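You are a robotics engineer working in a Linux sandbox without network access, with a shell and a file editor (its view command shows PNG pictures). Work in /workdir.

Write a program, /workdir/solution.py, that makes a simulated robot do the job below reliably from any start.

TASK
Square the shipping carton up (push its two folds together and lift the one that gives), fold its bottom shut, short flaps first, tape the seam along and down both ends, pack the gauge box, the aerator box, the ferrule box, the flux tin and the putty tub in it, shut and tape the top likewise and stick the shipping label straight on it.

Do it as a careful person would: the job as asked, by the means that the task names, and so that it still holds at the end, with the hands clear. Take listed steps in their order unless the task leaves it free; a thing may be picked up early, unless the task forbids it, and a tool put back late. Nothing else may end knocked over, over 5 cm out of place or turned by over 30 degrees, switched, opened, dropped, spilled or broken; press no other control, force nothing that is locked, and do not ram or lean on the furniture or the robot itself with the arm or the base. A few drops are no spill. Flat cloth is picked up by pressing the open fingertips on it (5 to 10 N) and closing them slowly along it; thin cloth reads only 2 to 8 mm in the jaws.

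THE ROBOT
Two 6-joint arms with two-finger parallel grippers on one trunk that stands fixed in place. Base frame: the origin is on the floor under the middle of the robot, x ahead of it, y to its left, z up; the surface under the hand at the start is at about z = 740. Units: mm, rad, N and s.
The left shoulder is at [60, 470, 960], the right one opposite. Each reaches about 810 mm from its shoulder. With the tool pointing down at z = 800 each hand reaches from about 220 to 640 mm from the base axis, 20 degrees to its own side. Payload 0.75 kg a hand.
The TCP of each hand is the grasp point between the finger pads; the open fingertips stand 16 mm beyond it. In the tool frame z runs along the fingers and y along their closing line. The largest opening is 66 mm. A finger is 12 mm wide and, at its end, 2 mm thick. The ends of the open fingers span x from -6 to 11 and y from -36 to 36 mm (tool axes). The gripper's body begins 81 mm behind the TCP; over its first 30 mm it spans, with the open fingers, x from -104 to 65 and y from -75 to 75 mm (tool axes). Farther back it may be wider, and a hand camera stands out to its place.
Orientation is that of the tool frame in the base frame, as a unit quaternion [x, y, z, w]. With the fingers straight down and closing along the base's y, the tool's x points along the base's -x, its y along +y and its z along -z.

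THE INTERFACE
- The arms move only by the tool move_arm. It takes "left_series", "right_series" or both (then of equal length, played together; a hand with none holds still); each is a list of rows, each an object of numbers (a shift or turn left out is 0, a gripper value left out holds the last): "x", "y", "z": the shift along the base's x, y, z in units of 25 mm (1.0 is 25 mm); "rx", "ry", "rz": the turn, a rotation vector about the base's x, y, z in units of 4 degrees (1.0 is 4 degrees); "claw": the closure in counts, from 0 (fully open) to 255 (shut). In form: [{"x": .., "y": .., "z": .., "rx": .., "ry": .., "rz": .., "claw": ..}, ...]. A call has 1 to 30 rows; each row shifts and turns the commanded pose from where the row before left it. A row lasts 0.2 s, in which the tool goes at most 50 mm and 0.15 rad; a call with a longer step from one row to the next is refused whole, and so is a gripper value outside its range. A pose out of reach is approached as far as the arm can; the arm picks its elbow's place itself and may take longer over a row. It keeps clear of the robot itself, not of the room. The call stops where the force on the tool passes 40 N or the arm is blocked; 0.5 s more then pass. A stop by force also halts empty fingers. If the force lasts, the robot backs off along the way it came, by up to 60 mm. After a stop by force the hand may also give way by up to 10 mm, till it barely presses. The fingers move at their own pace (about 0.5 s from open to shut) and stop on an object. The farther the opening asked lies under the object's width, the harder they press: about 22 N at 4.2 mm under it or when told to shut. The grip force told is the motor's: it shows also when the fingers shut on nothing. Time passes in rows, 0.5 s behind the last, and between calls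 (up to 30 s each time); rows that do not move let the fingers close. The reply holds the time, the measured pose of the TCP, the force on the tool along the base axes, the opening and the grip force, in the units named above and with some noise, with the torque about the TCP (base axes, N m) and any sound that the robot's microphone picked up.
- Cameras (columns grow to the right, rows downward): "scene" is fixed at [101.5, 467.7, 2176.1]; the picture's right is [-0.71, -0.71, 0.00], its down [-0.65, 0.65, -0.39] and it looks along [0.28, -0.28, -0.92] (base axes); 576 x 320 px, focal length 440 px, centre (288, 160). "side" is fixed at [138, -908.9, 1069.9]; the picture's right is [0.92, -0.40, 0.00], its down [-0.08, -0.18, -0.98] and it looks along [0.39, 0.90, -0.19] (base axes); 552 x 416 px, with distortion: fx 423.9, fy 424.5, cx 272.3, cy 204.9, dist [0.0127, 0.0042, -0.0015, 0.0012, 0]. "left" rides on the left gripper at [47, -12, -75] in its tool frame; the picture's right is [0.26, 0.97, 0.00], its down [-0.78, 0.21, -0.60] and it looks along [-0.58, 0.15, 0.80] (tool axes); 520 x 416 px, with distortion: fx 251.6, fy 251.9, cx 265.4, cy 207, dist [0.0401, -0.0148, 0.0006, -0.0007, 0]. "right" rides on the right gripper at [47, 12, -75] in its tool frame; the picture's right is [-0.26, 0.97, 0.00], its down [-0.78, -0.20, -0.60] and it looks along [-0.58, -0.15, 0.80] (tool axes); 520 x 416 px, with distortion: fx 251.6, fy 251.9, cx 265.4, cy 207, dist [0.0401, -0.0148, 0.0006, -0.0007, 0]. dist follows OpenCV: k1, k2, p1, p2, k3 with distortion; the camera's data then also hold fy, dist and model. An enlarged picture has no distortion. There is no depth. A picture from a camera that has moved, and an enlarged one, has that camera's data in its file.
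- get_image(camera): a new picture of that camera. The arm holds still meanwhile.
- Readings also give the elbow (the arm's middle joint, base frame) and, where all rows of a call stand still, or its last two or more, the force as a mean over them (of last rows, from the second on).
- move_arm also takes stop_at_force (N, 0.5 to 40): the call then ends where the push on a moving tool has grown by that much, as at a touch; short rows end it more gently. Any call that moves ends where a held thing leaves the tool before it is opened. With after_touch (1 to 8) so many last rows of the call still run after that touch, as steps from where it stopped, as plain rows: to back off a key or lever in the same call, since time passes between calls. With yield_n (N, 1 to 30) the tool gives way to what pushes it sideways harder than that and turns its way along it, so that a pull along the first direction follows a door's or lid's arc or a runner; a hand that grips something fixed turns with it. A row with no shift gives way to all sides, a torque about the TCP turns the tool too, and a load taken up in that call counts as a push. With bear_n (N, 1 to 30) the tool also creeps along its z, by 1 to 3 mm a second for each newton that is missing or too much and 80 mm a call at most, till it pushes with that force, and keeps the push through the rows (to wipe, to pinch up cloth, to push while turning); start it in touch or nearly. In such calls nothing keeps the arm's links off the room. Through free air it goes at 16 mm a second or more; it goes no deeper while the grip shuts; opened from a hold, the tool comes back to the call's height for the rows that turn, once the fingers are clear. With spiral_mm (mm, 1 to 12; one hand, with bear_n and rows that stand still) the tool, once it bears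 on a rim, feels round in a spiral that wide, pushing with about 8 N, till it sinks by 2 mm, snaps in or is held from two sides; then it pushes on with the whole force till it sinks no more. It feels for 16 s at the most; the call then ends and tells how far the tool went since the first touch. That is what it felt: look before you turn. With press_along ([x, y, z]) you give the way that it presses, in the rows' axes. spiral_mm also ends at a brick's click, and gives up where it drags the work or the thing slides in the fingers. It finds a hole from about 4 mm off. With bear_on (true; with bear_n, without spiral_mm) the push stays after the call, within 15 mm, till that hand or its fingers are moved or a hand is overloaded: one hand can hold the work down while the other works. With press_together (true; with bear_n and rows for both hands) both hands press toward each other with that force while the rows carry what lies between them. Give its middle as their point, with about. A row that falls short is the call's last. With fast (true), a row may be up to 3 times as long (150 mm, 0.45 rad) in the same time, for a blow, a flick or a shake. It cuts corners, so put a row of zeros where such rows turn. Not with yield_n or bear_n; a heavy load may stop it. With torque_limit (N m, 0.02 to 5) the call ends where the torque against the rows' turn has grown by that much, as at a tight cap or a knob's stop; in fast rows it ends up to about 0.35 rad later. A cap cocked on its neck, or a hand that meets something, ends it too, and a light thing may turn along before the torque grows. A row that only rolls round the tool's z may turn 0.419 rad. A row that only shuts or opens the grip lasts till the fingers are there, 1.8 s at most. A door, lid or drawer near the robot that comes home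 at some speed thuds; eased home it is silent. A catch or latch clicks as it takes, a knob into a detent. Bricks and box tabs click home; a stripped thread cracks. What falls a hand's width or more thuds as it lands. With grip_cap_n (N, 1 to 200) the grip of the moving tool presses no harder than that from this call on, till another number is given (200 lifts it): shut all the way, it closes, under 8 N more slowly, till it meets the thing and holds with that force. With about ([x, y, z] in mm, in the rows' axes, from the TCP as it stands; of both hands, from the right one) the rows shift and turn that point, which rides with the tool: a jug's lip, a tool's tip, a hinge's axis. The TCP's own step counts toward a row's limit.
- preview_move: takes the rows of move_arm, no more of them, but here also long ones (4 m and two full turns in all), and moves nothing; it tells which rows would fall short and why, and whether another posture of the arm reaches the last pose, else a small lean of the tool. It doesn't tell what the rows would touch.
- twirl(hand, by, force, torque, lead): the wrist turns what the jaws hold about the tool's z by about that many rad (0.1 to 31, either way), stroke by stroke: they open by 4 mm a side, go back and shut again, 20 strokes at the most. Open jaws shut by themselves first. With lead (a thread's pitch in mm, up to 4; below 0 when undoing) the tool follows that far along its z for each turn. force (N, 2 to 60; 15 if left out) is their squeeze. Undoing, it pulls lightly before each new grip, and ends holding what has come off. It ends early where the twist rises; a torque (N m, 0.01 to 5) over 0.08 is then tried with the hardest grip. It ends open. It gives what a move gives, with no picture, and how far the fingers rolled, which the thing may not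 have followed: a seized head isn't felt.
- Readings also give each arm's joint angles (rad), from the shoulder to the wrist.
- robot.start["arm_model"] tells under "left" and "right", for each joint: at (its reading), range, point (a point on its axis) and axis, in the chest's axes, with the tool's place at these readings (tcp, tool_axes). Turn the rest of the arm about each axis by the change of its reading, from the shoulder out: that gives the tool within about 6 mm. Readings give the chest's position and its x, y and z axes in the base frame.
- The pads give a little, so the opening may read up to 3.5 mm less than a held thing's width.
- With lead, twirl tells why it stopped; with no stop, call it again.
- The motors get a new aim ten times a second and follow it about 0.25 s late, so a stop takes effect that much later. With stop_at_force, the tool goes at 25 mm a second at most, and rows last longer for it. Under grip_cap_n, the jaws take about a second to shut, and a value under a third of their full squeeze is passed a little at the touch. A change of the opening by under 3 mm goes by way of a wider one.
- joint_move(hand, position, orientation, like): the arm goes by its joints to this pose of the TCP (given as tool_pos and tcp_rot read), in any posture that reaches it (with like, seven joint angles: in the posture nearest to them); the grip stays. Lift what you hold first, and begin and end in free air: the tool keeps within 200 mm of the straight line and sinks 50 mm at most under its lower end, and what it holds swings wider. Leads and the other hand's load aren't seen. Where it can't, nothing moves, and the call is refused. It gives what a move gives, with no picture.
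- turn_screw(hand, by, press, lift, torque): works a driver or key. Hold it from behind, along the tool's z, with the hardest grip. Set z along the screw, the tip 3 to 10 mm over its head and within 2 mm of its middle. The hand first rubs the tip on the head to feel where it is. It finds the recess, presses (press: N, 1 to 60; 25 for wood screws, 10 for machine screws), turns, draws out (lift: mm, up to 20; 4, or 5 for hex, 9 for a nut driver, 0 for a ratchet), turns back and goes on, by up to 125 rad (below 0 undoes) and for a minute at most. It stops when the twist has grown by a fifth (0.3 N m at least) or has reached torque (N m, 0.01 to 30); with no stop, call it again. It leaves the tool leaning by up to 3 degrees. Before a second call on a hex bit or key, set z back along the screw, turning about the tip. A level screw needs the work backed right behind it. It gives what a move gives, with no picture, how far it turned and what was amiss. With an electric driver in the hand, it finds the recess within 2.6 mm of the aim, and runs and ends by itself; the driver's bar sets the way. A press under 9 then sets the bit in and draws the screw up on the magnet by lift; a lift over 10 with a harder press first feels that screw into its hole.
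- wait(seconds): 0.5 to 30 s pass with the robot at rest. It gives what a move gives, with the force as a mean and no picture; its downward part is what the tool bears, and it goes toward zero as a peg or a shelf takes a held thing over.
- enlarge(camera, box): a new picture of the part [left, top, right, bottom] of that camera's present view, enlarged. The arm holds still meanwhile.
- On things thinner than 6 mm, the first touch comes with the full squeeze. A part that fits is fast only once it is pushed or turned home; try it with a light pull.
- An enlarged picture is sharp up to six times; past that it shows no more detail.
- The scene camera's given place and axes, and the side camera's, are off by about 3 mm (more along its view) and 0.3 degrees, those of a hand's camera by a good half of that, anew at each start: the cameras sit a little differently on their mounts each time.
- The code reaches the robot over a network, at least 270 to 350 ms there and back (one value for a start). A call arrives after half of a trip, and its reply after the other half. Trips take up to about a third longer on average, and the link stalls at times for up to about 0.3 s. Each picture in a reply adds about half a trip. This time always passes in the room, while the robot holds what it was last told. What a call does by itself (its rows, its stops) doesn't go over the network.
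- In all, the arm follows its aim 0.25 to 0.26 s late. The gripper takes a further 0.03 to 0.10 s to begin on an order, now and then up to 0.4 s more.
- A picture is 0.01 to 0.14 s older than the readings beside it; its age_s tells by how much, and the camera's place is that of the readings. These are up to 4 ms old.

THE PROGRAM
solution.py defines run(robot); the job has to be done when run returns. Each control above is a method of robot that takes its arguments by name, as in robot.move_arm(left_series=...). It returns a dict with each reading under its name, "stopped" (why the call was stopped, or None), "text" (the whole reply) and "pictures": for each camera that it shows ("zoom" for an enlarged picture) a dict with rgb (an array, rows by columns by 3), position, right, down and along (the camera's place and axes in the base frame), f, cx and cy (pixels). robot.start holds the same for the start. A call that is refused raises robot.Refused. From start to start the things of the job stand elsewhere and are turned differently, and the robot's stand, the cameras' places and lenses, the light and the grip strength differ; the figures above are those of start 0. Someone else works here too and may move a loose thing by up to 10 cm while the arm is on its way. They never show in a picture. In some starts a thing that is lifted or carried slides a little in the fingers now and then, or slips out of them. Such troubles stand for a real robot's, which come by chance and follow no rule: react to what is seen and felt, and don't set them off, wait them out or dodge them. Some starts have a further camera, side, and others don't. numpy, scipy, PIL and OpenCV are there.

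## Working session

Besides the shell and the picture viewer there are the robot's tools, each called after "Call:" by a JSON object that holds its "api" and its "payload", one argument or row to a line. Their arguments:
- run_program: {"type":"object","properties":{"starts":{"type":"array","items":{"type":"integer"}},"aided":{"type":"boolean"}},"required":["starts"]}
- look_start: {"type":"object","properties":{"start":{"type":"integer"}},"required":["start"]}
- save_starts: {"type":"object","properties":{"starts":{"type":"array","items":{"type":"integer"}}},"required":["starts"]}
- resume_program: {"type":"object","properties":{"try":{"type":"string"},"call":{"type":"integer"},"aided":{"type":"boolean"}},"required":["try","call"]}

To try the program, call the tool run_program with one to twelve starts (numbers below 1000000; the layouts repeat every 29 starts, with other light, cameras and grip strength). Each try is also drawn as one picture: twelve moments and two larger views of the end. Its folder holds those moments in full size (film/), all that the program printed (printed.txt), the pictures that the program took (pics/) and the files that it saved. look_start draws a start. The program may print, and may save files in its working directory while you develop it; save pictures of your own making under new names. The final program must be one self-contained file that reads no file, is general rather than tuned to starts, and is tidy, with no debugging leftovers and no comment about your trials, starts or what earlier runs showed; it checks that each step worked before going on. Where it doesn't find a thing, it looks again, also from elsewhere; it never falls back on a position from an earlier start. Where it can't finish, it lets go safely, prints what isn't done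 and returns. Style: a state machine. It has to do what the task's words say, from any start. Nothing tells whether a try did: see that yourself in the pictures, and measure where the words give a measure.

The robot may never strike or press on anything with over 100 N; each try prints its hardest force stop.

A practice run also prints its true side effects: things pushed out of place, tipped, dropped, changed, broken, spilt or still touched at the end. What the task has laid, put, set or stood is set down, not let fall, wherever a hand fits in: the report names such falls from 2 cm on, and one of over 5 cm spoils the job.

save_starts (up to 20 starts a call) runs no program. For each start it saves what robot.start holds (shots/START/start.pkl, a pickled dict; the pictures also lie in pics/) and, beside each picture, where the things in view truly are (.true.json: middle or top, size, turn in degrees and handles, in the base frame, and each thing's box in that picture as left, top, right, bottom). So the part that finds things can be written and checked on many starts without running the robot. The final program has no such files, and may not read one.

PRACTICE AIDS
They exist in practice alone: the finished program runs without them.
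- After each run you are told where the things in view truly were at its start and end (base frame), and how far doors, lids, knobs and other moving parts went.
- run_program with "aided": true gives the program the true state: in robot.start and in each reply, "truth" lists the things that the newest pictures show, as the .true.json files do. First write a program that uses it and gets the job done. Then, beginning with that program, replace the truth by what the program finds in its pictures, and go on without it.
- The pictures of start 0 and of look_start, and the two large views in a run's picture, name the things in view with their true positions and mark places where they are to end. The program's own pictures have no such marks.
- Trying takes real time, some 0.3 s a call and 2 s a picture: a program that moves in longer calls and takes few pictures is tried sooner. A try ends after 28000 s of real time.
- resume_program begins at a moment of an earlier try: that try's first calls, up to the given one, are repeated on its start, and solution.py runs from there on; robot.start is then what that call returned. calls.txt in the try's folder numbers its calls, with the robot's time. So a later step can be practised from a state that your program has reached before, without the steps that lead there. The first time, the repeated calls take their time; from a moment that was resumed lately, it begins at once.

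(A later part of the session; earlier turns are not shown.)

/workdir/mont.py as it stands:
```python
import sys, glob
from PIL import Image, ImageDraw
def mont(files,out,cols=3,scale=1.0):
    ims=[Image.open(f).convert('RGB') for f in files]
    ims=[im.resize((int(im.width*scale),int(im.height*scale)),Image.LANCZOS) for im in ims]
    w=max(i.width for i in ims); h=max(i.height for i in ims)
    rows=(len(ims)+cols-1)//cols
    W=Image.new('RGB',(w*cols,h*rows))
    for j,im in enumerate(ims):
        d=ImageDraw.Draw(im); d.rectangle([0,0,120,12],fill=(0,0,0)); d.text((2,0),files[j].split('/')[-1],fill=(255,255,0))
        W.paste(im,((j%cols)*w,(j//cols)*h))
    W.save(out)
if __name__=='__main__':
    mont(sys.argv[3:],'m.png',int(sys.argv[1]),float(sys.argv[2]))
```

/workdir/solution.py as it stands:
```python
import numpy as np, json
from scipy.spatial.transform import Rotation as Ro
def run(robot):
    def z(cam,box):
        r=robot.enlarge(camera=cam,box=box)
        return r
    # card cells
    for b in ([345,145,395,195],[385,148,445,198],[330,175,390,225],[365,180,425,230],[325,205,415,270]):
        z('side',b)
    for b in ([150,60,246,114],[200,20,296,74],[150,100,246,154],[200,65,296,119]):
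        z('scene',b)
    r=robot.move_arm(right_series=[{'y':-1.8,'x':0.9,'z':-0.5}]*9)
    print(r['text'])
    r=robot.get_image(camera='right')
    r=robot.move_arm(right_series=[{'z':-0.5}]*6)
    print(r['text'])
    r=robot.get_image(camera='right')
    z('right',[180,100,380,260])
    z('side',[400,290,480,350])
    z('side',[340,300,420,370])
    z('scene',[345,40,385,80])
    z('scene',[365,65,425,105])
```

View /workdir/m0.png

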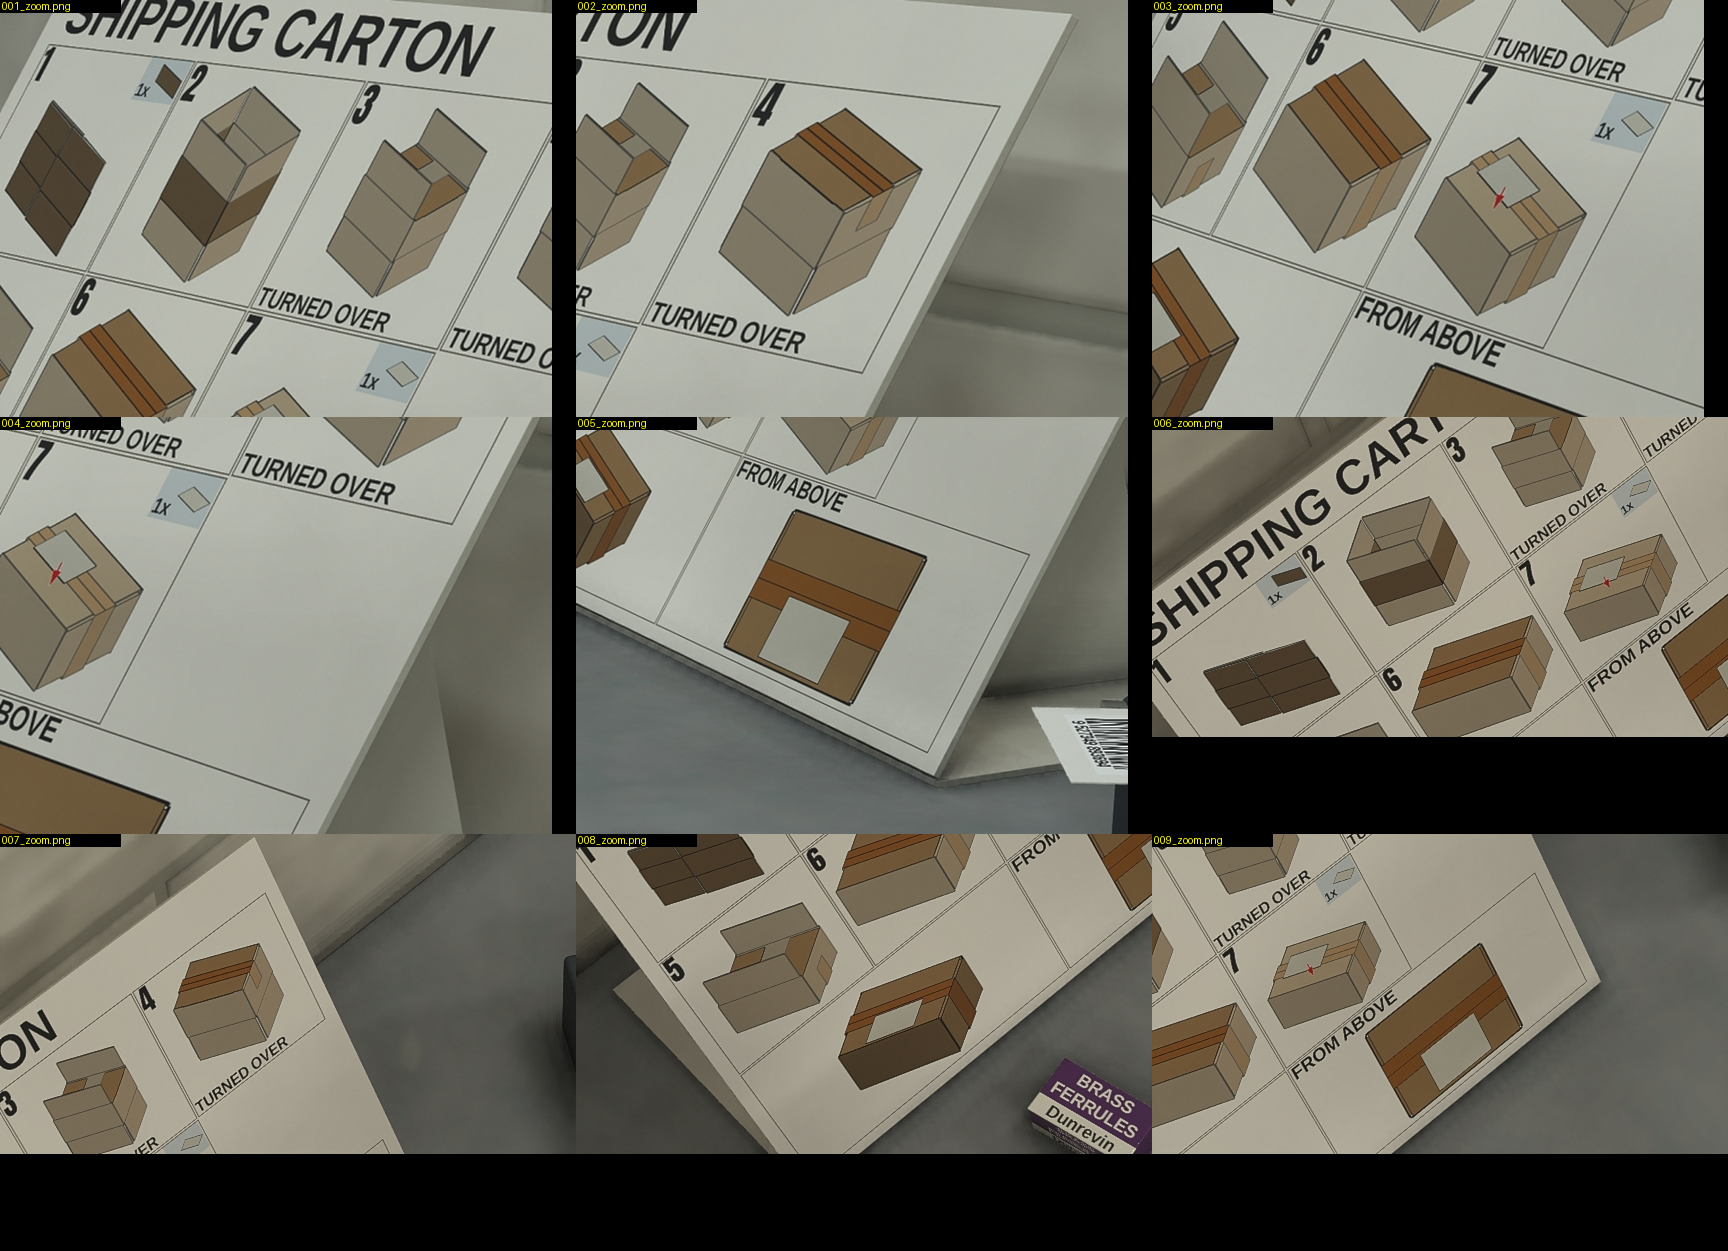

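View /workdir/m.png

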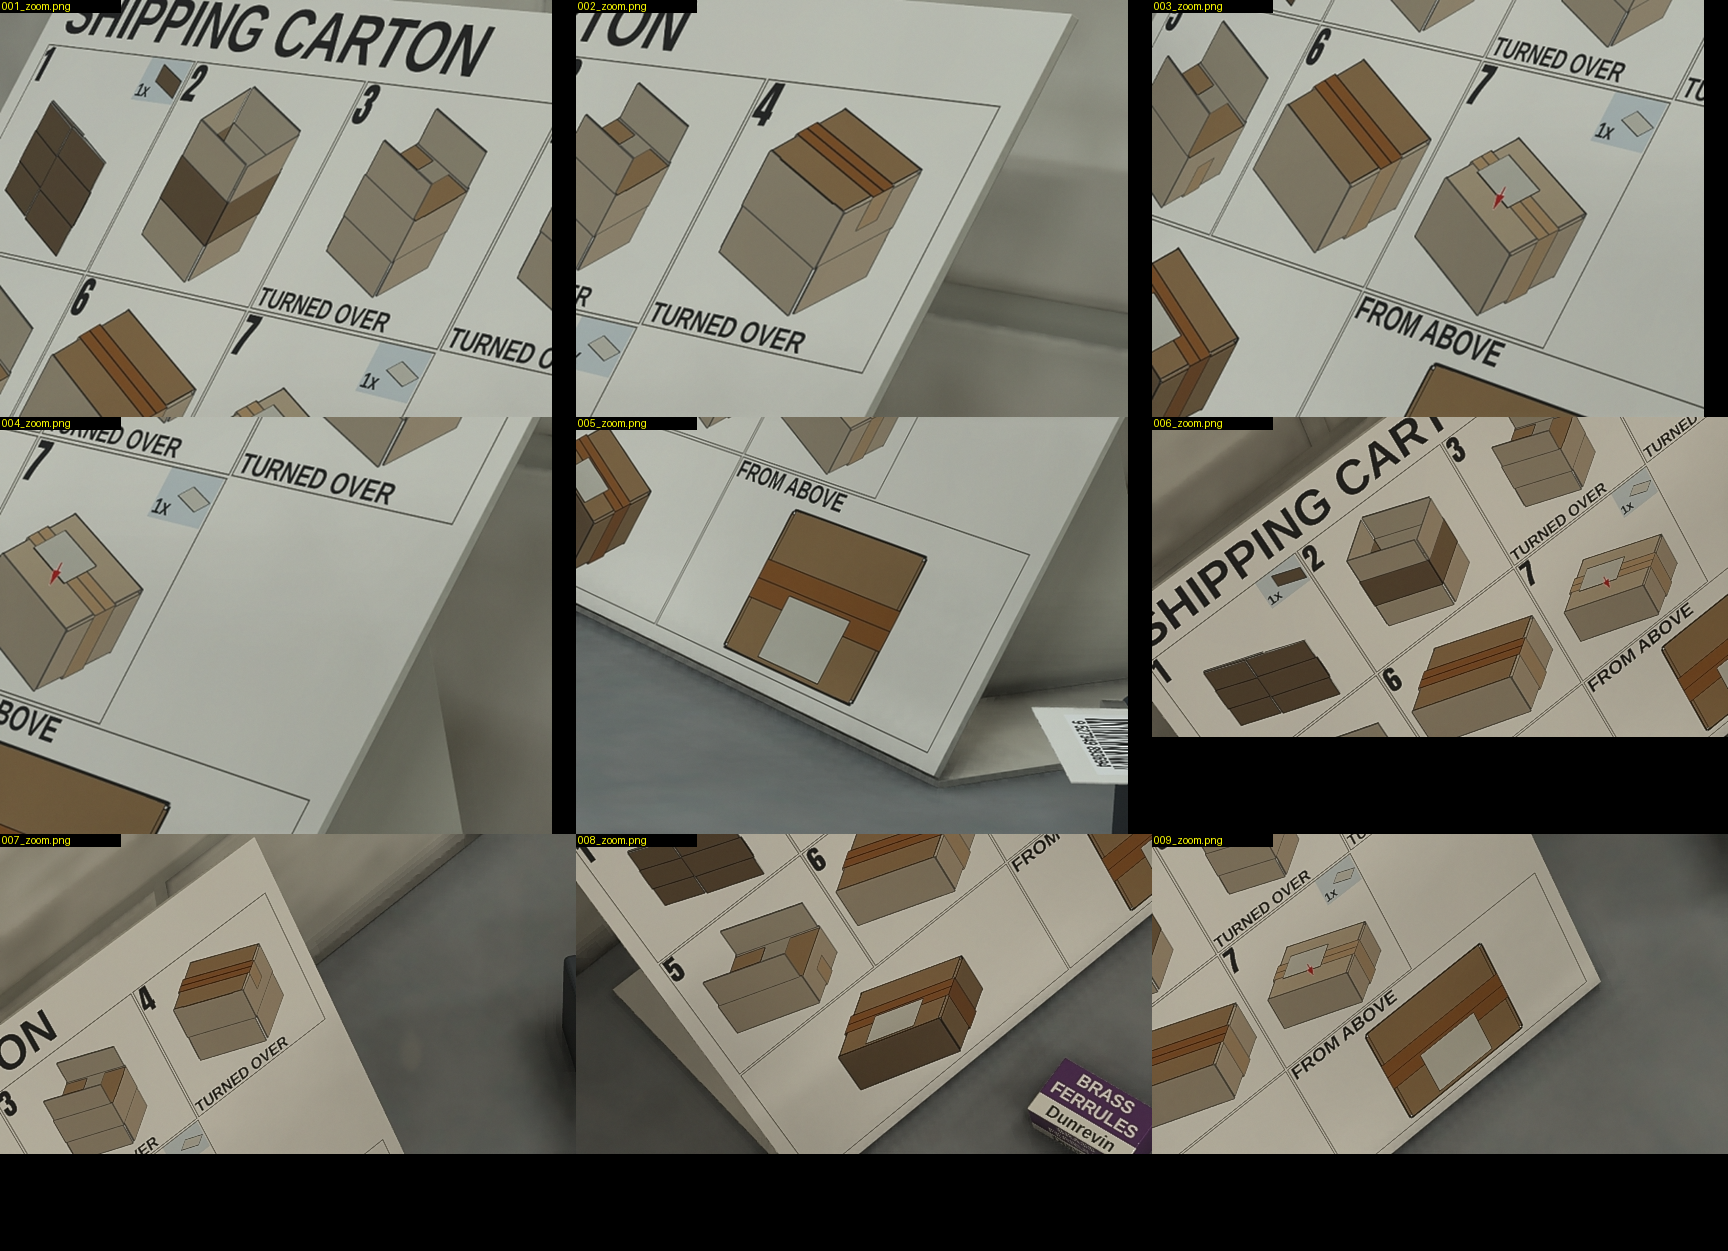

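```bash
mkdir -p /workdir/src /workdir/exp; cd /workdir; cat > src/base.py <<'E'
import math
import numpy as np
import cv2
from scipy.spatial.transform import Rotation as Ro
from scipy.optimize import least_squares

TABLE = 740.0
SIDES = ('left', 'right')
X, Y, Z = np.eye(3)


def vec(*a):
    return np.array(a, float)


def unit(v):
    v = np.asarray(v, float)
    return v / np.linalg.norm(v)


def rot(axis, deg):
    return Ro.from_rotvec(unit(axis) * math.radians(deg)).as_matrix()


def rotvec(R):
    return Ro.from_matrix(R).as_rotvec()


def aim(z, y=None, x=None):
    """Tool orientation with the fingers along z and the closing line near y (or the tool's x near x)."""
    z = unit(z)
    if y is None:
        y = np.cross(z, x)
    x = unit(np.cross(y, z))
    return np.column_stack([x, np.cross(z, x), z])

DOWN = aim(-Z, Y)
E
cat > src/dev.py <<'E'

import json, pickle
class Bot:
    def __init__(s, robot):
        s.robot = robot; s.n = 0; s.truth = {}
        s.read(robot.start); s.cmd = {h: s.pose(h) for h in SIDES}
    def read(s, r):
        if 'left_tool_pos' in r or 'right_tool_pos' in r:
            s.r = dict(getattr(s, 'r', {})); s.r.update({k: v for k, v in r.items() if k != 'pictures'})
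        for t in r.get('truth') or []: s.truth[t['name']] = t
        return r
    def call(s, name, **k):
        s.n += 1
        return s.read(getattr(s.robot, name)(**k))
    def pose(s, h):
        return np.array(s.r[h + '_tool_pos'], float), Ro.from_quat(s.r[h + '_tcp_rot']).as_matrix()
    def rows(s, a, b, n):
        dp = (b[0] - a[0]) / n / 25; dr = np.degrees(rotvec(b[1] @ a[1].T)) / n / 4
        return [dict(x=dp[0], y=dp[1], z=dp[2], rx=dr[0], ry=dr[1], rz=dr[2]) for _ in range(n)]
    def path(s, paths, step=35, turn=7, claw=None, still=0, **opt):
        """paths: hand -> list of (p, R) commanded waypoints"""
        m = max(len(v) for v in paths.values()); series = {h: [] for h in paths}
        cur = {h: s.cmd[h] for h in paths}
        for i in range(m):
            nxt = {h: (np.array(v[min(i, len(v) - 1)][0], float), v[min(i, len(v) - 1)][1]) for h, v in paths.items()}
            n = max(max(math.ceil(np.linalg.norm(nxt[h][0] - cur[h][0]) / step), math.ceil(np.degrees(np.linalg.norm(rotvec(nxt[h][1] @ cur[h][1].T))) / turn), 1) for h in paths)
            for h in paths: series[h] += s.rows(cur[h], nxt[h], n)
            cur = nxt
        for h in paths:
            series[h] += [dict() for _ in range(still)]
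            if claw is not None and h in claw: series[h][0]['claw'] = claw[h]
        N = len(next(iter(series.values())))
        for i in range(0, N, 30):
            r = s.call('move_arm', **{h + '_series': [{k: float(x) for k, x in w.items()} for w in v[i:i + 30]] for h, v in series.items()}, **opt)
            if r['stopped']:
                print('STOP', r['stopped'])
                for h in paths: s.cmd[h] = s.pose(h)
                return r
        s.cmd.update(cur)
        return r
    def go(s, h, p=None, R=None, **k):
        return s.path({h: [(s.cmd[h][0] if p is None else p, s.cmd[h][1] if R is None else R)]}, **k)
    def by(s, h, d, **k):
        return s.go(h, s.cmd[h][0] + np.array(d, float), **k)
    def claw(s, h, c, **k):
        return s.call('move_arm', **{h + '_series': [dict(claw=c), {}, {}]}, **k)
    def show(s, tag, hands=SIDES):
        for h in hands:
            p, R = s.pose(h)
            print(f"[{s.n}] {tag} {h[0]} p{p.round(1)} err{(p - s.cmd[h][0]).round(1)} rerr{np.degrees(rotvec(R @ s.cmd[h][1].T)).round(1)} F{s.r[h + '_contact_force']} T{s.r[h + '_torque']} w{s.r[h + '_gripper_width']}")
        extra = [l for l in s.r['text'].split('\n') if not any(l.startswith(k) for k in ('left', 'right', 't:', 'chest'))]
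        if extra: print('    ', extra)
    def pic(s, cam):
        return s.call('get_image', camera=cam)['pictures'][cam]
    def zoom(s, cam, box):
        return s.call('enlarge', camera=cam, box=[float(b) for b in box])['pictures']['zoom']
    def carton(s):
        print('   ', {k.replace('shipping carton ', ''): t['now'] for k, t in s.truth.items() if 'now' in t}, {k: s.truth['shipping carton'].get(k) for k in ('centre', 'yaw', 'tilt')})
E
cat > mk.sh <<'E'
#!/bin/bash
cd /workdir; cat src/base.py src/dev.py "$@" > solution.py; python3 -m py_compile solution.py
E
chmod +x mk.sh
cat > exp/e1.py <<'E'
def run(robot):
    np.set_printoptions(suppress=True, linewidth=200)
    b = Bot(robot); log = []
    c = np.array(b.truth['shipping carton']['centre']); yaw = math.radians(b.truth['shipping carton']['yaw'])
    u = vec(math.cos(yaw), math.sin(yaw), 0); mid = c + 85 * u
    rng = np.random.default_rng(1)
    park = {'left': vec(250, 560, 1050), 'right': vec(250, -560, 1050)}
    b.path({h: [(park[h], DOWN)] for h in SIDES}); b.show('park')
    log.append(('scene', b.r, b.pic('scene')))
    for h, sg in (('left', 1), ('right', -1)):
        for k in range(14):
            az = rng.uniform(-40, 100) * -sg; tilt = rng.uniform(-35, 50)
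            R = rot(Z, az) @ rot(Y, -tilt) @ DOWN
            view = R @ unit([-0.15, 0, 1.0])
            p = mid + vec(rng.uniform(-30, 30), sg * rng.uniform(0, 80), 0) - view * rng.uniform(230, 330)
            p[2] = max(p[2], 930)
            pv = robot.preview_move(**{h + '_series': [{k: float(v) for k, v in b.rows(b.cmd[h], (p, R), 1)[0].items()}]}); b.n += 1
            if 'fall short' in pv['text']: print('skip', pv['text'][:150]); continue
            b.go(h, p, R, still=1); b.show('look', [h])
            log.append((h, b.r, b.pic(h)))
        b.go(h, park[h], DOWN)
    b.go('right', vec(400, -330, 900), DOWN); b.show('over', ['right'])
    b.go('right', vec(400, -330, 790), DOWN, step=15); b.show('near', ['right'])
    for k in range(8):
        b.by('right', (0, 0, -8), step=4, still=2); b.show('press', ['right'])
    b.call('wait', seconds=1); b.show('wait', ['right'])
    b.by('right', (0, 0, 0), still=2); b.show('zero', ['right'])
    b.by('right', (0, 0, 64), still=2); b.show('up', ['right'])
    b.by('right', (0, 0, -64), step=5, stop_at_force=5); b.show('touch', ['right']); print(b.r['text'])
    b.by('right', (0, 0, 40), still=2); b.show('up', ['right'])
    b.by('right', (0, 0, 60), still=2)
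    b.go('right', vec(480, -440, 900), rot(Y, 30) @ DOWN); b.pic('right'); b.zoom('right', (130, 100, 390, 310))
    pickle.dump((log, robot.start['arm_model'], b.truth), open('log.pkl', 'wb'))
E
./mk.sh exp/e1.py
```

```text
(no output)
```

Call:
{"api": "run_program", "payload": {
  "starts": [18],
  "aided": true
}}

```text
start 18: the program ran to its end; ended at 100 s after 81 calls; force stops 1, the hardest at 40 N; side effects: none; picture: runs/005_start18/film.png
truly, at the start (base frame, mm): shipping carton middle [465.0, 8.0, 742.0], turned -96.0 degrees; gauge box middle [347.0, 232.0, 758.0], turned -14.0 degrees; shipping carton inside top [420.0, 13.0, 828.0], turned -96.0 degrees; aerator box middle [398.0, 384.0, 755.0], turned -115.0 degrees; ferrule box middle [450.0, 286.0, 754.0], turned 101.0 degrees; flux tin middle [625.0, 279.0, 752.0], turned -6.0 degrees; putty tub middle [608.0, 358.0, 759.0], turned -124.0 degrees; shipping label middle [695.0, -375.0, 815.0], turned -90.0 degrees; shipping carton back bottom flap middle [353.0, -151.0, 752.0], turned to 0.0 degrees (shut 90.0, open 0.0); shipping carton right bottom flap middle [353.0, -186.0, 745.0], turned to -0.0 degrees (shut 90.0, open 0.0); shipping carton front bottom flap middle [371.0, 18.0, 742.0], turned to 0.0 degrees (shut 90.0, open 0.0); shipping carton left bottom flap middle [379.0, 53.0, 749.0], turned to 0.0 degrees (shut 90.0, open 0.0); shipping carton back wall middle [446.0, -161.0, 752.0], turned to 178.0 degrees (shut 90.0, open 0.0); shipping carton right wall middle [442.0, -196.0, 745.0], turned to 2.0 degrees (shut 90.0, open 0.0); shipping carton left wall middle [468.0, 43.0, 749.0], turned to 2.0 degrees (shut 90.0, open 0.0); shipping carton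 back top flap middle [539.0, -171.0, 752.0], turned to 0.0 degrees (shut 90.0, open 0.0)
truly, at the end (base frame, mm): shipping carton middle [465.0, 8.0, 742.0], turned -96.0 degrees; gauge box middle [347.0, 232.0, 758.0], turned -14.0 degrees; shipping carton inside top [420.0, 13.0, 828.0], turned -96.0 degrees; aerator box middle [398.0, 384.0, 755.0], turned -115.0 degrees; ferrule box middle [450.0, 286.0, 754.0], turned 101.0 degrees; flux tin middle [625.0, 279.0, 752.0], turned -6.0 degrees; putty tub middle [608.0, 358.0, 759.0], turned -124.0 degrees; shipping label middle [695.0, -375.0, 815.0], turned -90.0 degrees; red tape gun middle [494.0, -491.0, 769.0], turned 10.0 degrees; label feeder middle [721.0, -375.0, 777.0], turned -90.0 degrees; shipping carton right top flap middle [531.0, -206.0, 745.0], turned to -0.0 degrees (shut 90.0, open 0.0); shipping carton right wall middle [442.0, -196.0, 745.0], turned to 2.0 degrees (shut 90.0, open 0.0); shipping carton back top flap middle [539.0, -171.0, 752.0], turned to 0.0 degrees (shut 90.0, open 0.0); shipping carton back wall middle [446.0, -161.0, 752.0], turned to 178.0 degrees (shut 90.0, open 0.0); shipping carton right bottom flap middle [353.0, -186.0, 745.0], turned to -0.0 degrees (shut 90.0, open 0.0); shipping carton back bottom flap middle [353.0, -151.0, 752.0], turned to 0.0 degrees (shut 90.0, open 0.0)
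truly, parts that move: shipping carton back bottom flap turns from 90 (shut) to 0 (open) degrees: 0 at the start, 0 to 0 on the way, 0 at the end; shipping carton right bottom flap turns from 90 (shut) to 0 (open) degrees: -0 at the start, -0 to -0 on the way, -0 at the end; shipping carton front bottom flap turns from 90 (shut) to 0 (open) degrees: 0 at the start, 0 to 0 on the way, 0 at the end; shipping carton left bottom flap turns from 90 (shut) to 0 (open) degrees: 0 at the start, 0 to 0 on the way, 0 at the end; shipping carton back wall turns from 90 (shut) to 0 (open) degrees: 178 at the start, 178 to 178 on the way, 178 at the end; shipping carton right wall turns from 90 (shut) to 0 (open) degrees: 2 at the start, 2 to 2 on the way, 2 at the end; shipping carton left wall turns from 90 (shut) to 0 (open) degrees: 2 at the start, 2 to 2 on the way, 2 at the end; shipping carton back top flap turns from 90 (shut) to 0 (open) degrees: 0 at the start, 0 to 0 on the way, 0 at the end
 1, the hardest at 40 N', 'stopped in row 4 (right hand): the force on the tool passed its limit at 40 N (the readings are from after the stop); the commanded pose is now the measured one']
[72] press r p[ 399.5 -332.1  756.7] err[ 0.2 -0.1  7.8] rerr[0. 0. 0.] F[-8.3, -2.9, 18.9] T[-0.69, 0.19, -0.2] w65.8
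     ['stops so far: 1, the hardest at 40 N']
[73] wait r p[ 399.5 -332.1  756.7] err[ 0.2 -0.1  7.8] rerr[0. 0. 0.] F[-7.8, -2.7, 20.7] T[-0.73, 0.1, -0.19] w65.8
     ['stops so far: 1, the hardest at 40 N']
[74] zero r p[ 399.6 -332.1  756.7] err[ 0.3 -0.1  7.8] rerr[0. 0. 0.] F[-8.4, -3.5, 19.9] T[-0.73, 0.08, -0.16] w65.8
     ['stops so far: 1, the hardest at 40 N']
[75] up r p[ 394.9 -333.3  803.9] err[-4.4 -1.3 -9. ] rerr[-0.3  1.1  0.1] F[-1.1, -0.4, -4.2] T[0.07, -0.06, -0.01] w65.8
     ['stops so far: 1, the hardest at 40 N']
STOP stopped in row 4 (right hand): the force on the tool changed by as much as was asked; the commanded pose now lies on the row's line, as far along as the tool got
[76] touch r p[ 398.3 -332.1  802.4] err[0. 0. 0.] rerr[0. 0. 0.] F[-1.3, 0.7, -0.8] T[0.03, -0.09, -0.03] w65.8
     ['stops so far: 1, the hardest at 40 N', "stopped in row 4 (right hand): the force on the tool changed by as much as was asked; the commanded pose now lies on the row's line, as far along as the tool got"]
t: 93.4
left_tool_pos: [249.9, 559.4, 1050.3]
left_tcp_rot: [-0.001, 1.0, -0.009, 0.003]
left_contact_force: [-0.9, -0.2, -0.2]
left_torque: [-0.01, -0.01, 0.02]
left_gripper_width: 66.0
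left_finger_force: 0.1
left_joint angles: [-0.457, -0.492, 0.0, 2.072, 0.017, 1.567, -0.456]
left_elbow: [-21.8, 430.6, 1251.0]
right_tool_pos: [398.3, -332.1, 802.4]
right_tcp_rot: [0.004, 1.0, 0.007, -0.001]
right_contact_force: [-1.3, 0.7, -0.8]
right_torque: [0.03, -0.09, -0.03]
right_gripper_width: 65.8
right_finger_force: 0.0
right_joint angles: [0.38, 0.353, 0.0, 2.037, 0.019, 0.75, 0.372]
right_elbow: [210.1, -409.5, 1221.3]
right joints allow a turn about the tool's z of: [2.618, -3.316]
chest position: [0.1, -0.0, 960.0]
chest axes: [[1.0, 0.0, 0.0], [0.0, 1.0, 0.0], [0.0, 0.0, 1.0]]
stops so far: 1, the hardest at 40 N
stopped in row 4 (right hand): the force on the tool changed by as much as was asked; the commanded pose now lies on the row's line, as far along as the tool got
[77] up r p[ 396.4 -332.6  838.7] err[-1.9 -0.5 -3.7] rerr[-0.3  0.9  0.1] F[-0.2, -0.6, -4.8] T[0.08, -0.09, -0.05] w65.8
     ['stops so far: 1, the hardest at 40 N']
```

```bash
cd /workdir; d=$(ls -d runs/* | tail -1); echo $d; cat $d/printed.txt | cut -c1-200; python3 mont.py 6 0.55 $d/pics/0{0[2-9],[1-9]?}_*.png
```

```text
runs/005_start18
[1] park l p[ 251.   556.1 1050.6] err[ 1.  -3.9  0.6] rerr[-1.   0.2  0.2] F[1.2, -0.8, -2.4] T[0.08, -0.03, 0.09] w66.0
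[1] park r p[ 247.3 -555.8 1056.4] err[-2.7  4.2  6.4] rerr[1.4 0.6 0. ] F[-4.6, 3.0, -3.7] T[-0.01, 0.08, -0.09] w65.8
[4] look l p[254.9 116.7 926.2] err[ 0.7  6.  -3.8] rerr[ 0.3 -0.1 -0.1] F[-0.1, 7.5, 1.3] T[0.06, -0.01, 0.08] w66.0
[7] look l p[297.   26.4 926.4] err[-1.4  5.7 -3.6] rerr[ 0.3 -0.4 -0.3] F[-3.7, 8.1, -1.0] T[-0.07, -0.05, -0.04] w66.0
[10] look l p[409.   66.4 984.9] err[-1.3  1.7 -2.8] rerr[-0.2  1.  -0.2] F[-10.2, 9.1, -3.7] T[-0.02, -0.1, 0.07] w66.0
skip left hand would fall short: row 1 (row 1: the arm is stretched; short by 145.0 mm and 0.733 rad; no clear posture reaches the last pose from here)
skip left hand would fall short: row 1 (row 1: the arm is stretched; short by 87.0 mm and 0.279 rad; no clear posture reaches the last pose from here)
[15] look l p[ 392.1   33.5 1042.6] err[ 1.6  1.1 -7.6] rerr[-0.   1.  -0.2] F[-10.4, 12.8, -6.4] T[-0.08, 0.02, -0.09] w66.0
skip left hand would fall short: row 1 (row 1: the arm is stretched; short by 158.0 mm and 0.733 rad; no clear posture reaches the last pose from here)
skip left hand would fall short: row 1 (row 1: the arm is stretched; short by 184.0 mm and 0.803 rad; no clear posture reaches the last pose from here)
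[20] look l p[317.3 117.7 953.3] err[ 1.4  0.9 -6.8] rerr[ 0.4  0.5 -0.3] F[5.6, -5.8, -0.1] T[0.12, 0.07, -0.03] w66.0
skip left hand would fall short: row 1 (row 1: the arm is stretched; short by 16.0 mm and 0.052 rad; no clear posture reaches the last pose from here; it d
[24] look l p[342.3 124.  928.7] err[-4.2  2.9 -2.9] rerr[-0.2  0.6 -0.3] F[-5.3, 5.1, -1.3] T[-0.07, -0.1, 0.07] w66.0
skip left hand would fall short: row 1 (row 1: the arm is stretched; short by 33.0 mm and 0.209 rad; no clear posture reaches the last pose from here; it d
skip left hand would fall short: row 1 (row 1: the arm is stretched; short by 163.0 mm and 0.803 rad; no clear posture reaches the last pose from here)
skip left hand would fall short: row 1 (row 1: the arm is stretched; short by 107.0 mm and 0.541 rad; no clear posture reaches the last pose from here)
[31] look r p[ 411.3  -92.3 1021.3] err[ 0.  -5.4 -0.4] rerr[-0.2 -0.   0.2] F[-8.3, -10.4, -5.5] T[0.12, -0.01, 0.08] w65.8
[34] look r p[ 349.4  -48.4 1015.9] err[-1.  -2.8  0.2] rerr[-0.5 -0.4  0.8] F[-5.0, -13.2, -4.1] T[0.08, 0.05, 0.12] w65.8
skip right hand would fall short: row 1 (row 1: the arm is stretched; short by 86.0 mm and 0.942 rad; no clear posture reaches the last pose from here)
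[38] look r p[279.5 -14.4 935.7] err[-1.9 -1.6  4.5] rerr[ 0.2 -0.5  0.7] F[0.4, 1.2, 3.7] T[-0.03, 0.11, 0.01] w65.8
skip right hand would fall short: row 1 (row 1: the arm is stretched; short by 85.0 mm and 0.716 rad; no clear posture reaches the last pose from here)
skip right hand would fall short: row 1 (row 1: the arm is stretched; short by 144.0 mm and 0.663 rad; no clear posture reaches the last pose from here)
[43] look r p[ 443.3 -171.7 1050.3] err[-0.6 -1.5  2.2] rerr[ 0.2  1.4 -0.3] F[-10.3, -7.6, -4.7] T[0.0, -0.13, -0.07] w65.8
[46] look r p[ 355.6 -168.8  981.2] err[ 2.8 -0.8 -0.2] rerr[0.1 1.  0.3] F[6.8, 6.5, 1.7] T[-0.07, 0.11, 0.04] w65.8
skip right hand would fall short: row 1 (row 1: the arm is stretched; short by 78.0 mm and 0.279 rad; no clear posture reaches the last pose from here)
[50] look r p[ 425.2 -120.2 1017.8] err[-1.6 -0.4  1.5] rerr[-0.4 -0.1  0.7] F[-10.8, -9.9, -4.6] T[0.04, -0.12, 0.1] w65.8
[53] look r p[ 324.8 -236.2  939. ] err[-1.  -0.4  2.3] rerr[0.1 1.3 0.9] F[4.1, 5.7, -0.7] T[-0.07, 0.07, 0.0] w65.8
skip right hand would fall short: row 1 (row 1: the arm is stretched; short by 61.0 mm and 0.297 rad; no clear posture reaches the last pose from here)
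[57] look r p[ 367.2 -151.5 1026.5] err[ 1.1 -5.1 -1. ] rerr[-0.   0.1  0.2] F[-4.4, -6.7, -3.2] T[0.05, -0.09, 0.11] w65.8
[60] look r p[ 431.7 -238.1  999.2] err[-3.2 -1.   1.9] rerr[0.2 1.9 0.1] F[-7.5, -3.5, -2.3] T[-0.03, -0.12, -0.09] w65.8
[63] over r p[ 393.4 -334.9  904.8] err[-6.6 -4.9  4.8] rerr[ 0.7  0.6 -0.1] F[-6.5, -2.1, -0.4] T[0.0, 0.1, 0.09] w65.8
[64] near r p[ 399.1 -332.5  798.2] err[-0.9 -2.5  8.2] rerr[ 0.9 -0.5 -0.3] F[1.0, 0.9, 2.0] T[-0.06, 0.07, 0.01] w65.8
[65] press r p[ 399.5 -332.   789. ] err[-0.5 -2.   7. ] rerr[ 0.9 -0.3 -0.5] F[2.0, -0.8, 2.5] T[-0.09, 0.12, -0.01] w65.8
[66] press r p[ 399.3 -331.8  781.3] err[-0.7 -1.8  7.3] rerr[ 0.9 -0.3 -0.5] F[0.9, 1.0, 2.6] T[-0.08, 0.08, -0.03] w65.8
[67] press r p[ 399.1 -331.9  771.6] err[-0.9 -1.9  5.6] rerr[ 0.8 -0.1 -0.5] F[-1.7, -0.1, 3.1] T[-0.08, 0.08, -0.02] w65.8
[68] press r p[ 399.3 -331.8  765. ] err[-0.7 -1.8  7. ] rerr[ 0.8 -0.2 -0.5] F[0.0, -0.6, 2.8] T[-0.09, 0.06, 0.03] w65.8
[69] press r p[ 399.2 -332.   757. ] err[-0.8 -2.   7. ] rerr[ 0.8 -0.2 -0.5] F[0.1, 0.2, 5.7] T[-0.19, 0.15, -0.12] w65.8
[70] press r p[ 399.4 -332.1  756.7] err[-0.6 -2.1 14.7] rerr[ 0.8 -0.3 -0.3] F[-4.3, -1.8, 24.2] T[-0.91, 0.38, -0.25] w65.8
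STOP stopped in row 4 (right hand): the force on the tool passed its limit at 40 N (the readings are from after the stop); the commanded pose is now the measured one
[71] press r p[ 399.3 -332.   756.9] err[0. 0. 0.] rerr[0. 0. 0.] F[0.4, -0.3, 4.5] T[-0.22, 0.01, -0.09] w65.8
     ['stops so far: 1, the hardest at 40 N', 'stopped in row 4 (right hand): the force on the tool passed its limit at 40 N (the readings are from after the stop); the commanded pose is now the measu
[72] press r p[ 399.5 -332.1  756.7] err[ 0.2 -0.1  7.8] rerr[0. 0. 0.] F[-8.3, -2.9, 18.9] T[-0.69, 0.19, -0.2] w65.8
     ['stops so far: 1, the hardest at 40 N']
[73] wait r p[ 399.5 -332.1  756.7] err[ 0.2 -0.1  7.8] rerr[0. 0. 0.] F[-7.8, -2.7, 20.7] T[-0.73, 0.1, -0.19] w65.8
     ['stops so far: 1, the hardest at 40 N']
[74] zero r p[ 399.6 -332.1  756.7] err[ 0.3 -0.1  7.8] rerr[0. 0. 0.] F[-8.4, -3.5, 19.9] T[-0.73, 0.08, -0.16] w65.8
     ['stops so far: 1, the hardest at 40 N']
[75] up r p[ 394.9 -333.3  803.9] err[-4.4 -1.3 -9. ] rerr[-0.3  1.1  0.1] F[-1.1, -0.4, -4.2] T[0.07, -0.06, -0.01] w65.8
     ['stops so far: 1, the hardest at 40 N']
STOP stopped in row 4 (right hand): the force on the tool changed by as much as was asked; the commanded pose now lies on the row's line, as far along as the tool got
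[76] touch r p[ 398.3 -332.1  802.4] err[0. 0. 0.] rerr[0. 0. 0.] F[-1.3, 0.7, -0.8] T[0.03, -0.09, -0.03] w65.8
     ['stops so far: 1, the hardest at 40 N', "stopped in row 4 (right hand): the force on the tool changed by as much as was asked; the commanded pose now lies on the row's line, as far along as the 
t: 93.4
left_tool_pos: [249.9, 559.4, 1050.3]
left_tcp_rot: [-0.001, 1.0, -0.009, 0.003]
left_contact_force: [-0.9, -0.2, -0.2]
left_torque: [-0.01, -0.01, 0.02]
left_gripper_width: 66.0
left_finger_force: 0.1
left_joint angles: [-0.457, -0.492, 0.0, 2.072, 0.017, 1.567, -0.456]
left_elbow: [-21.8, 430.6, 1251.0]
right_tool_pos: [398.3, -332.1, 802.4]
right_tcp_rot: [0.004, 1.0, 0.007, -0.001]
right_contact_force: [-1.3, 0.7, -0.8]
right_torque: [0.03, -0.09, -0.03]
right_gripper_width: 65.8
right_finger_force: 0.0
right_joint angles: [0.38, 0.353, 0.0, 2.037, 0.019, 0.75, 0.372]
right_elbow: [210.1, -409.5, 1221.3]
right joints allow a turn about the tool's z of: [2.618, -3.316]
chest position: [0.1, -0.0, 960.0]
chest axes: [[1.0, 0.0, 0.0], [0.0, 1.0, 0.0], [0.0, 0.0, 1.0]]
stops so far: 1, the hardest at 40 N
stopped in row 4 (right hand): the force on the tool changed by as much as was asked; the commanded pose now lies on the row's line, as far along as the tool got
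[77] up r p[ 396.4 -332.6  838.7] err[-1.9 -0.5 -3.7] rerr[-0.3  0.9  0.1] F[-0.2, -0.6, -4.8] T[0.08, -0.09, -0.05] w65.8
     ['stops so far: 1, the hardest at 40 N']
```

```bash
cd /workdir; cat > src/cam.py <<'E'


class Camera:
    """A picture with its pinhole model; R's columns are the picture's right, down and along."""

    def __init__(self, pic):
        self.rgb = np.ascontiguousarray(pic['rgb'])
        self.p = np.array(pic['position'], float)
        u, _, vt = np.linalg.svd(np.column_stack([pic['right'], pic['down'], pic['along']]))
        self.R = u @ vt
        self.f = vec(pic['f'], pic.get('fy', pic['f']))
        self.c = vec(pic['cx'], pic['cy'])
        self.dist = np.array(pic.get('dist', np.zeros(5)), float)
        self.h, self.w = self.rgb.shape[:2]

    def _bend(self, q):
        k1, k2, p1, p2, k3 = self.dist
        x, y = q[..., 0], q[..., 1]
        r2 = np.minimum(x * x + y * y, 2.5)
        g = 1 + r2 * (k1 + r2 * (k2 + r2 * k3))
        return np.stack([x * g + 2 * p1 * x * y + p2 * (r2 + 2 * x * x),
                         y * g + p1 * (r2 + 2 * y * y) + 2 * p2 * x * y], -1)

    def pixel(self, P):
        q = (np.asarray(P, float) - self.p) @ self.R
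        depth = np.maximum(q[..., 2:], 1e-3)
        return self._bend(q[..., :2] / depth) * self.f + self.c - 0.5

    def ray(self, px):
        d = (np.asarray(px, float) + 0.5 - self.c) / self.f
        q = d.copy()
        for _ in range(5):
            q = q + d - self._bend(q)
        return np.concatenate([q, np.ones_like(q[..., :1])], -1) @ self.R.T

    def on_level(self, px, z):
        d = self.ray(px)
        return self.p + d * ((z - self.p[2]) / d[..., 2:])

    def sample(self, P):
        """The picture's colours at a grid of points; black where it does not show them."""
        px = self.pixel(P).astype(np.float32)
        return cv2.remap(self.rgb, px[..., 0], px[..., 1], cv2.INTER_LINEAR)
E
cat > tl.py <<'E'
exec(open('/workdir/src/base.py').read()); exec(open('/workdir/src/cam.py').read())
import json, pickle, glob, sys
from PIL import Image
np.set_printoptions(suppress=True, linewidth=200, precision=2)
def load(path):
    j=json.load(open(path.replace('.png','.json'))); j['rgb']=np.array(Image.open(path).convert('RGB')); return Camera(j)
def grid(o,u,v,ur,vr,res=1.0):
    a=np.arange(ur[0],ur[1],res); b=np.arange(vr[1],vr[0],-res)
    return o+a[None,:,None]*u+b[:,None,None]*v
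def tile(ims,cols,out='m.png'):
    h=max(i.shape[0] for i in ims); w=max(i.shape[1] for i in ims); rows=(len(ims)+cols-1)//cols
    W=np.zeros((rows*h,cols*w,3),np.uint8)
    for k,i in enumerate(ims):
        if i.ndim==2: i=np.dstack([i]*3)
        W[(k//cols)*h:(k//cols)*h+i.shape[0],(k%cols)*w:(k%cols)*w+i.shape[1]]=i
    Image.fromarray(W).save(out)
E
cat > t1.py <<'E'
from tl import *
log,am,truth=pickle.load(open('runs/005_start18/log.pkl','rb'))
c=np.array(truth['shipping carton']['centre']); yaw=math.radians(truth['shipping carton']['yaw'])
u=vec(math.cos(yaw),math.sin(yaw),0); v=np.cross(Z,u); mid=c+85*u; mid[2]=753
ims=[]
for h,r,p in log:
    cam=Camera(p); im=cam.sample(grid(mid,u,v,(-260,260),(-190,190),1.25)).copy()
    cv2.rectangle(im,(int(55/1.25),int(56/1.25)),(int(465/1.25),int(324/1.25)),(0,255,0),1); ims.append(im)
tile(ims,4)
E
python3 t1.py
```

```text
(no output)
```

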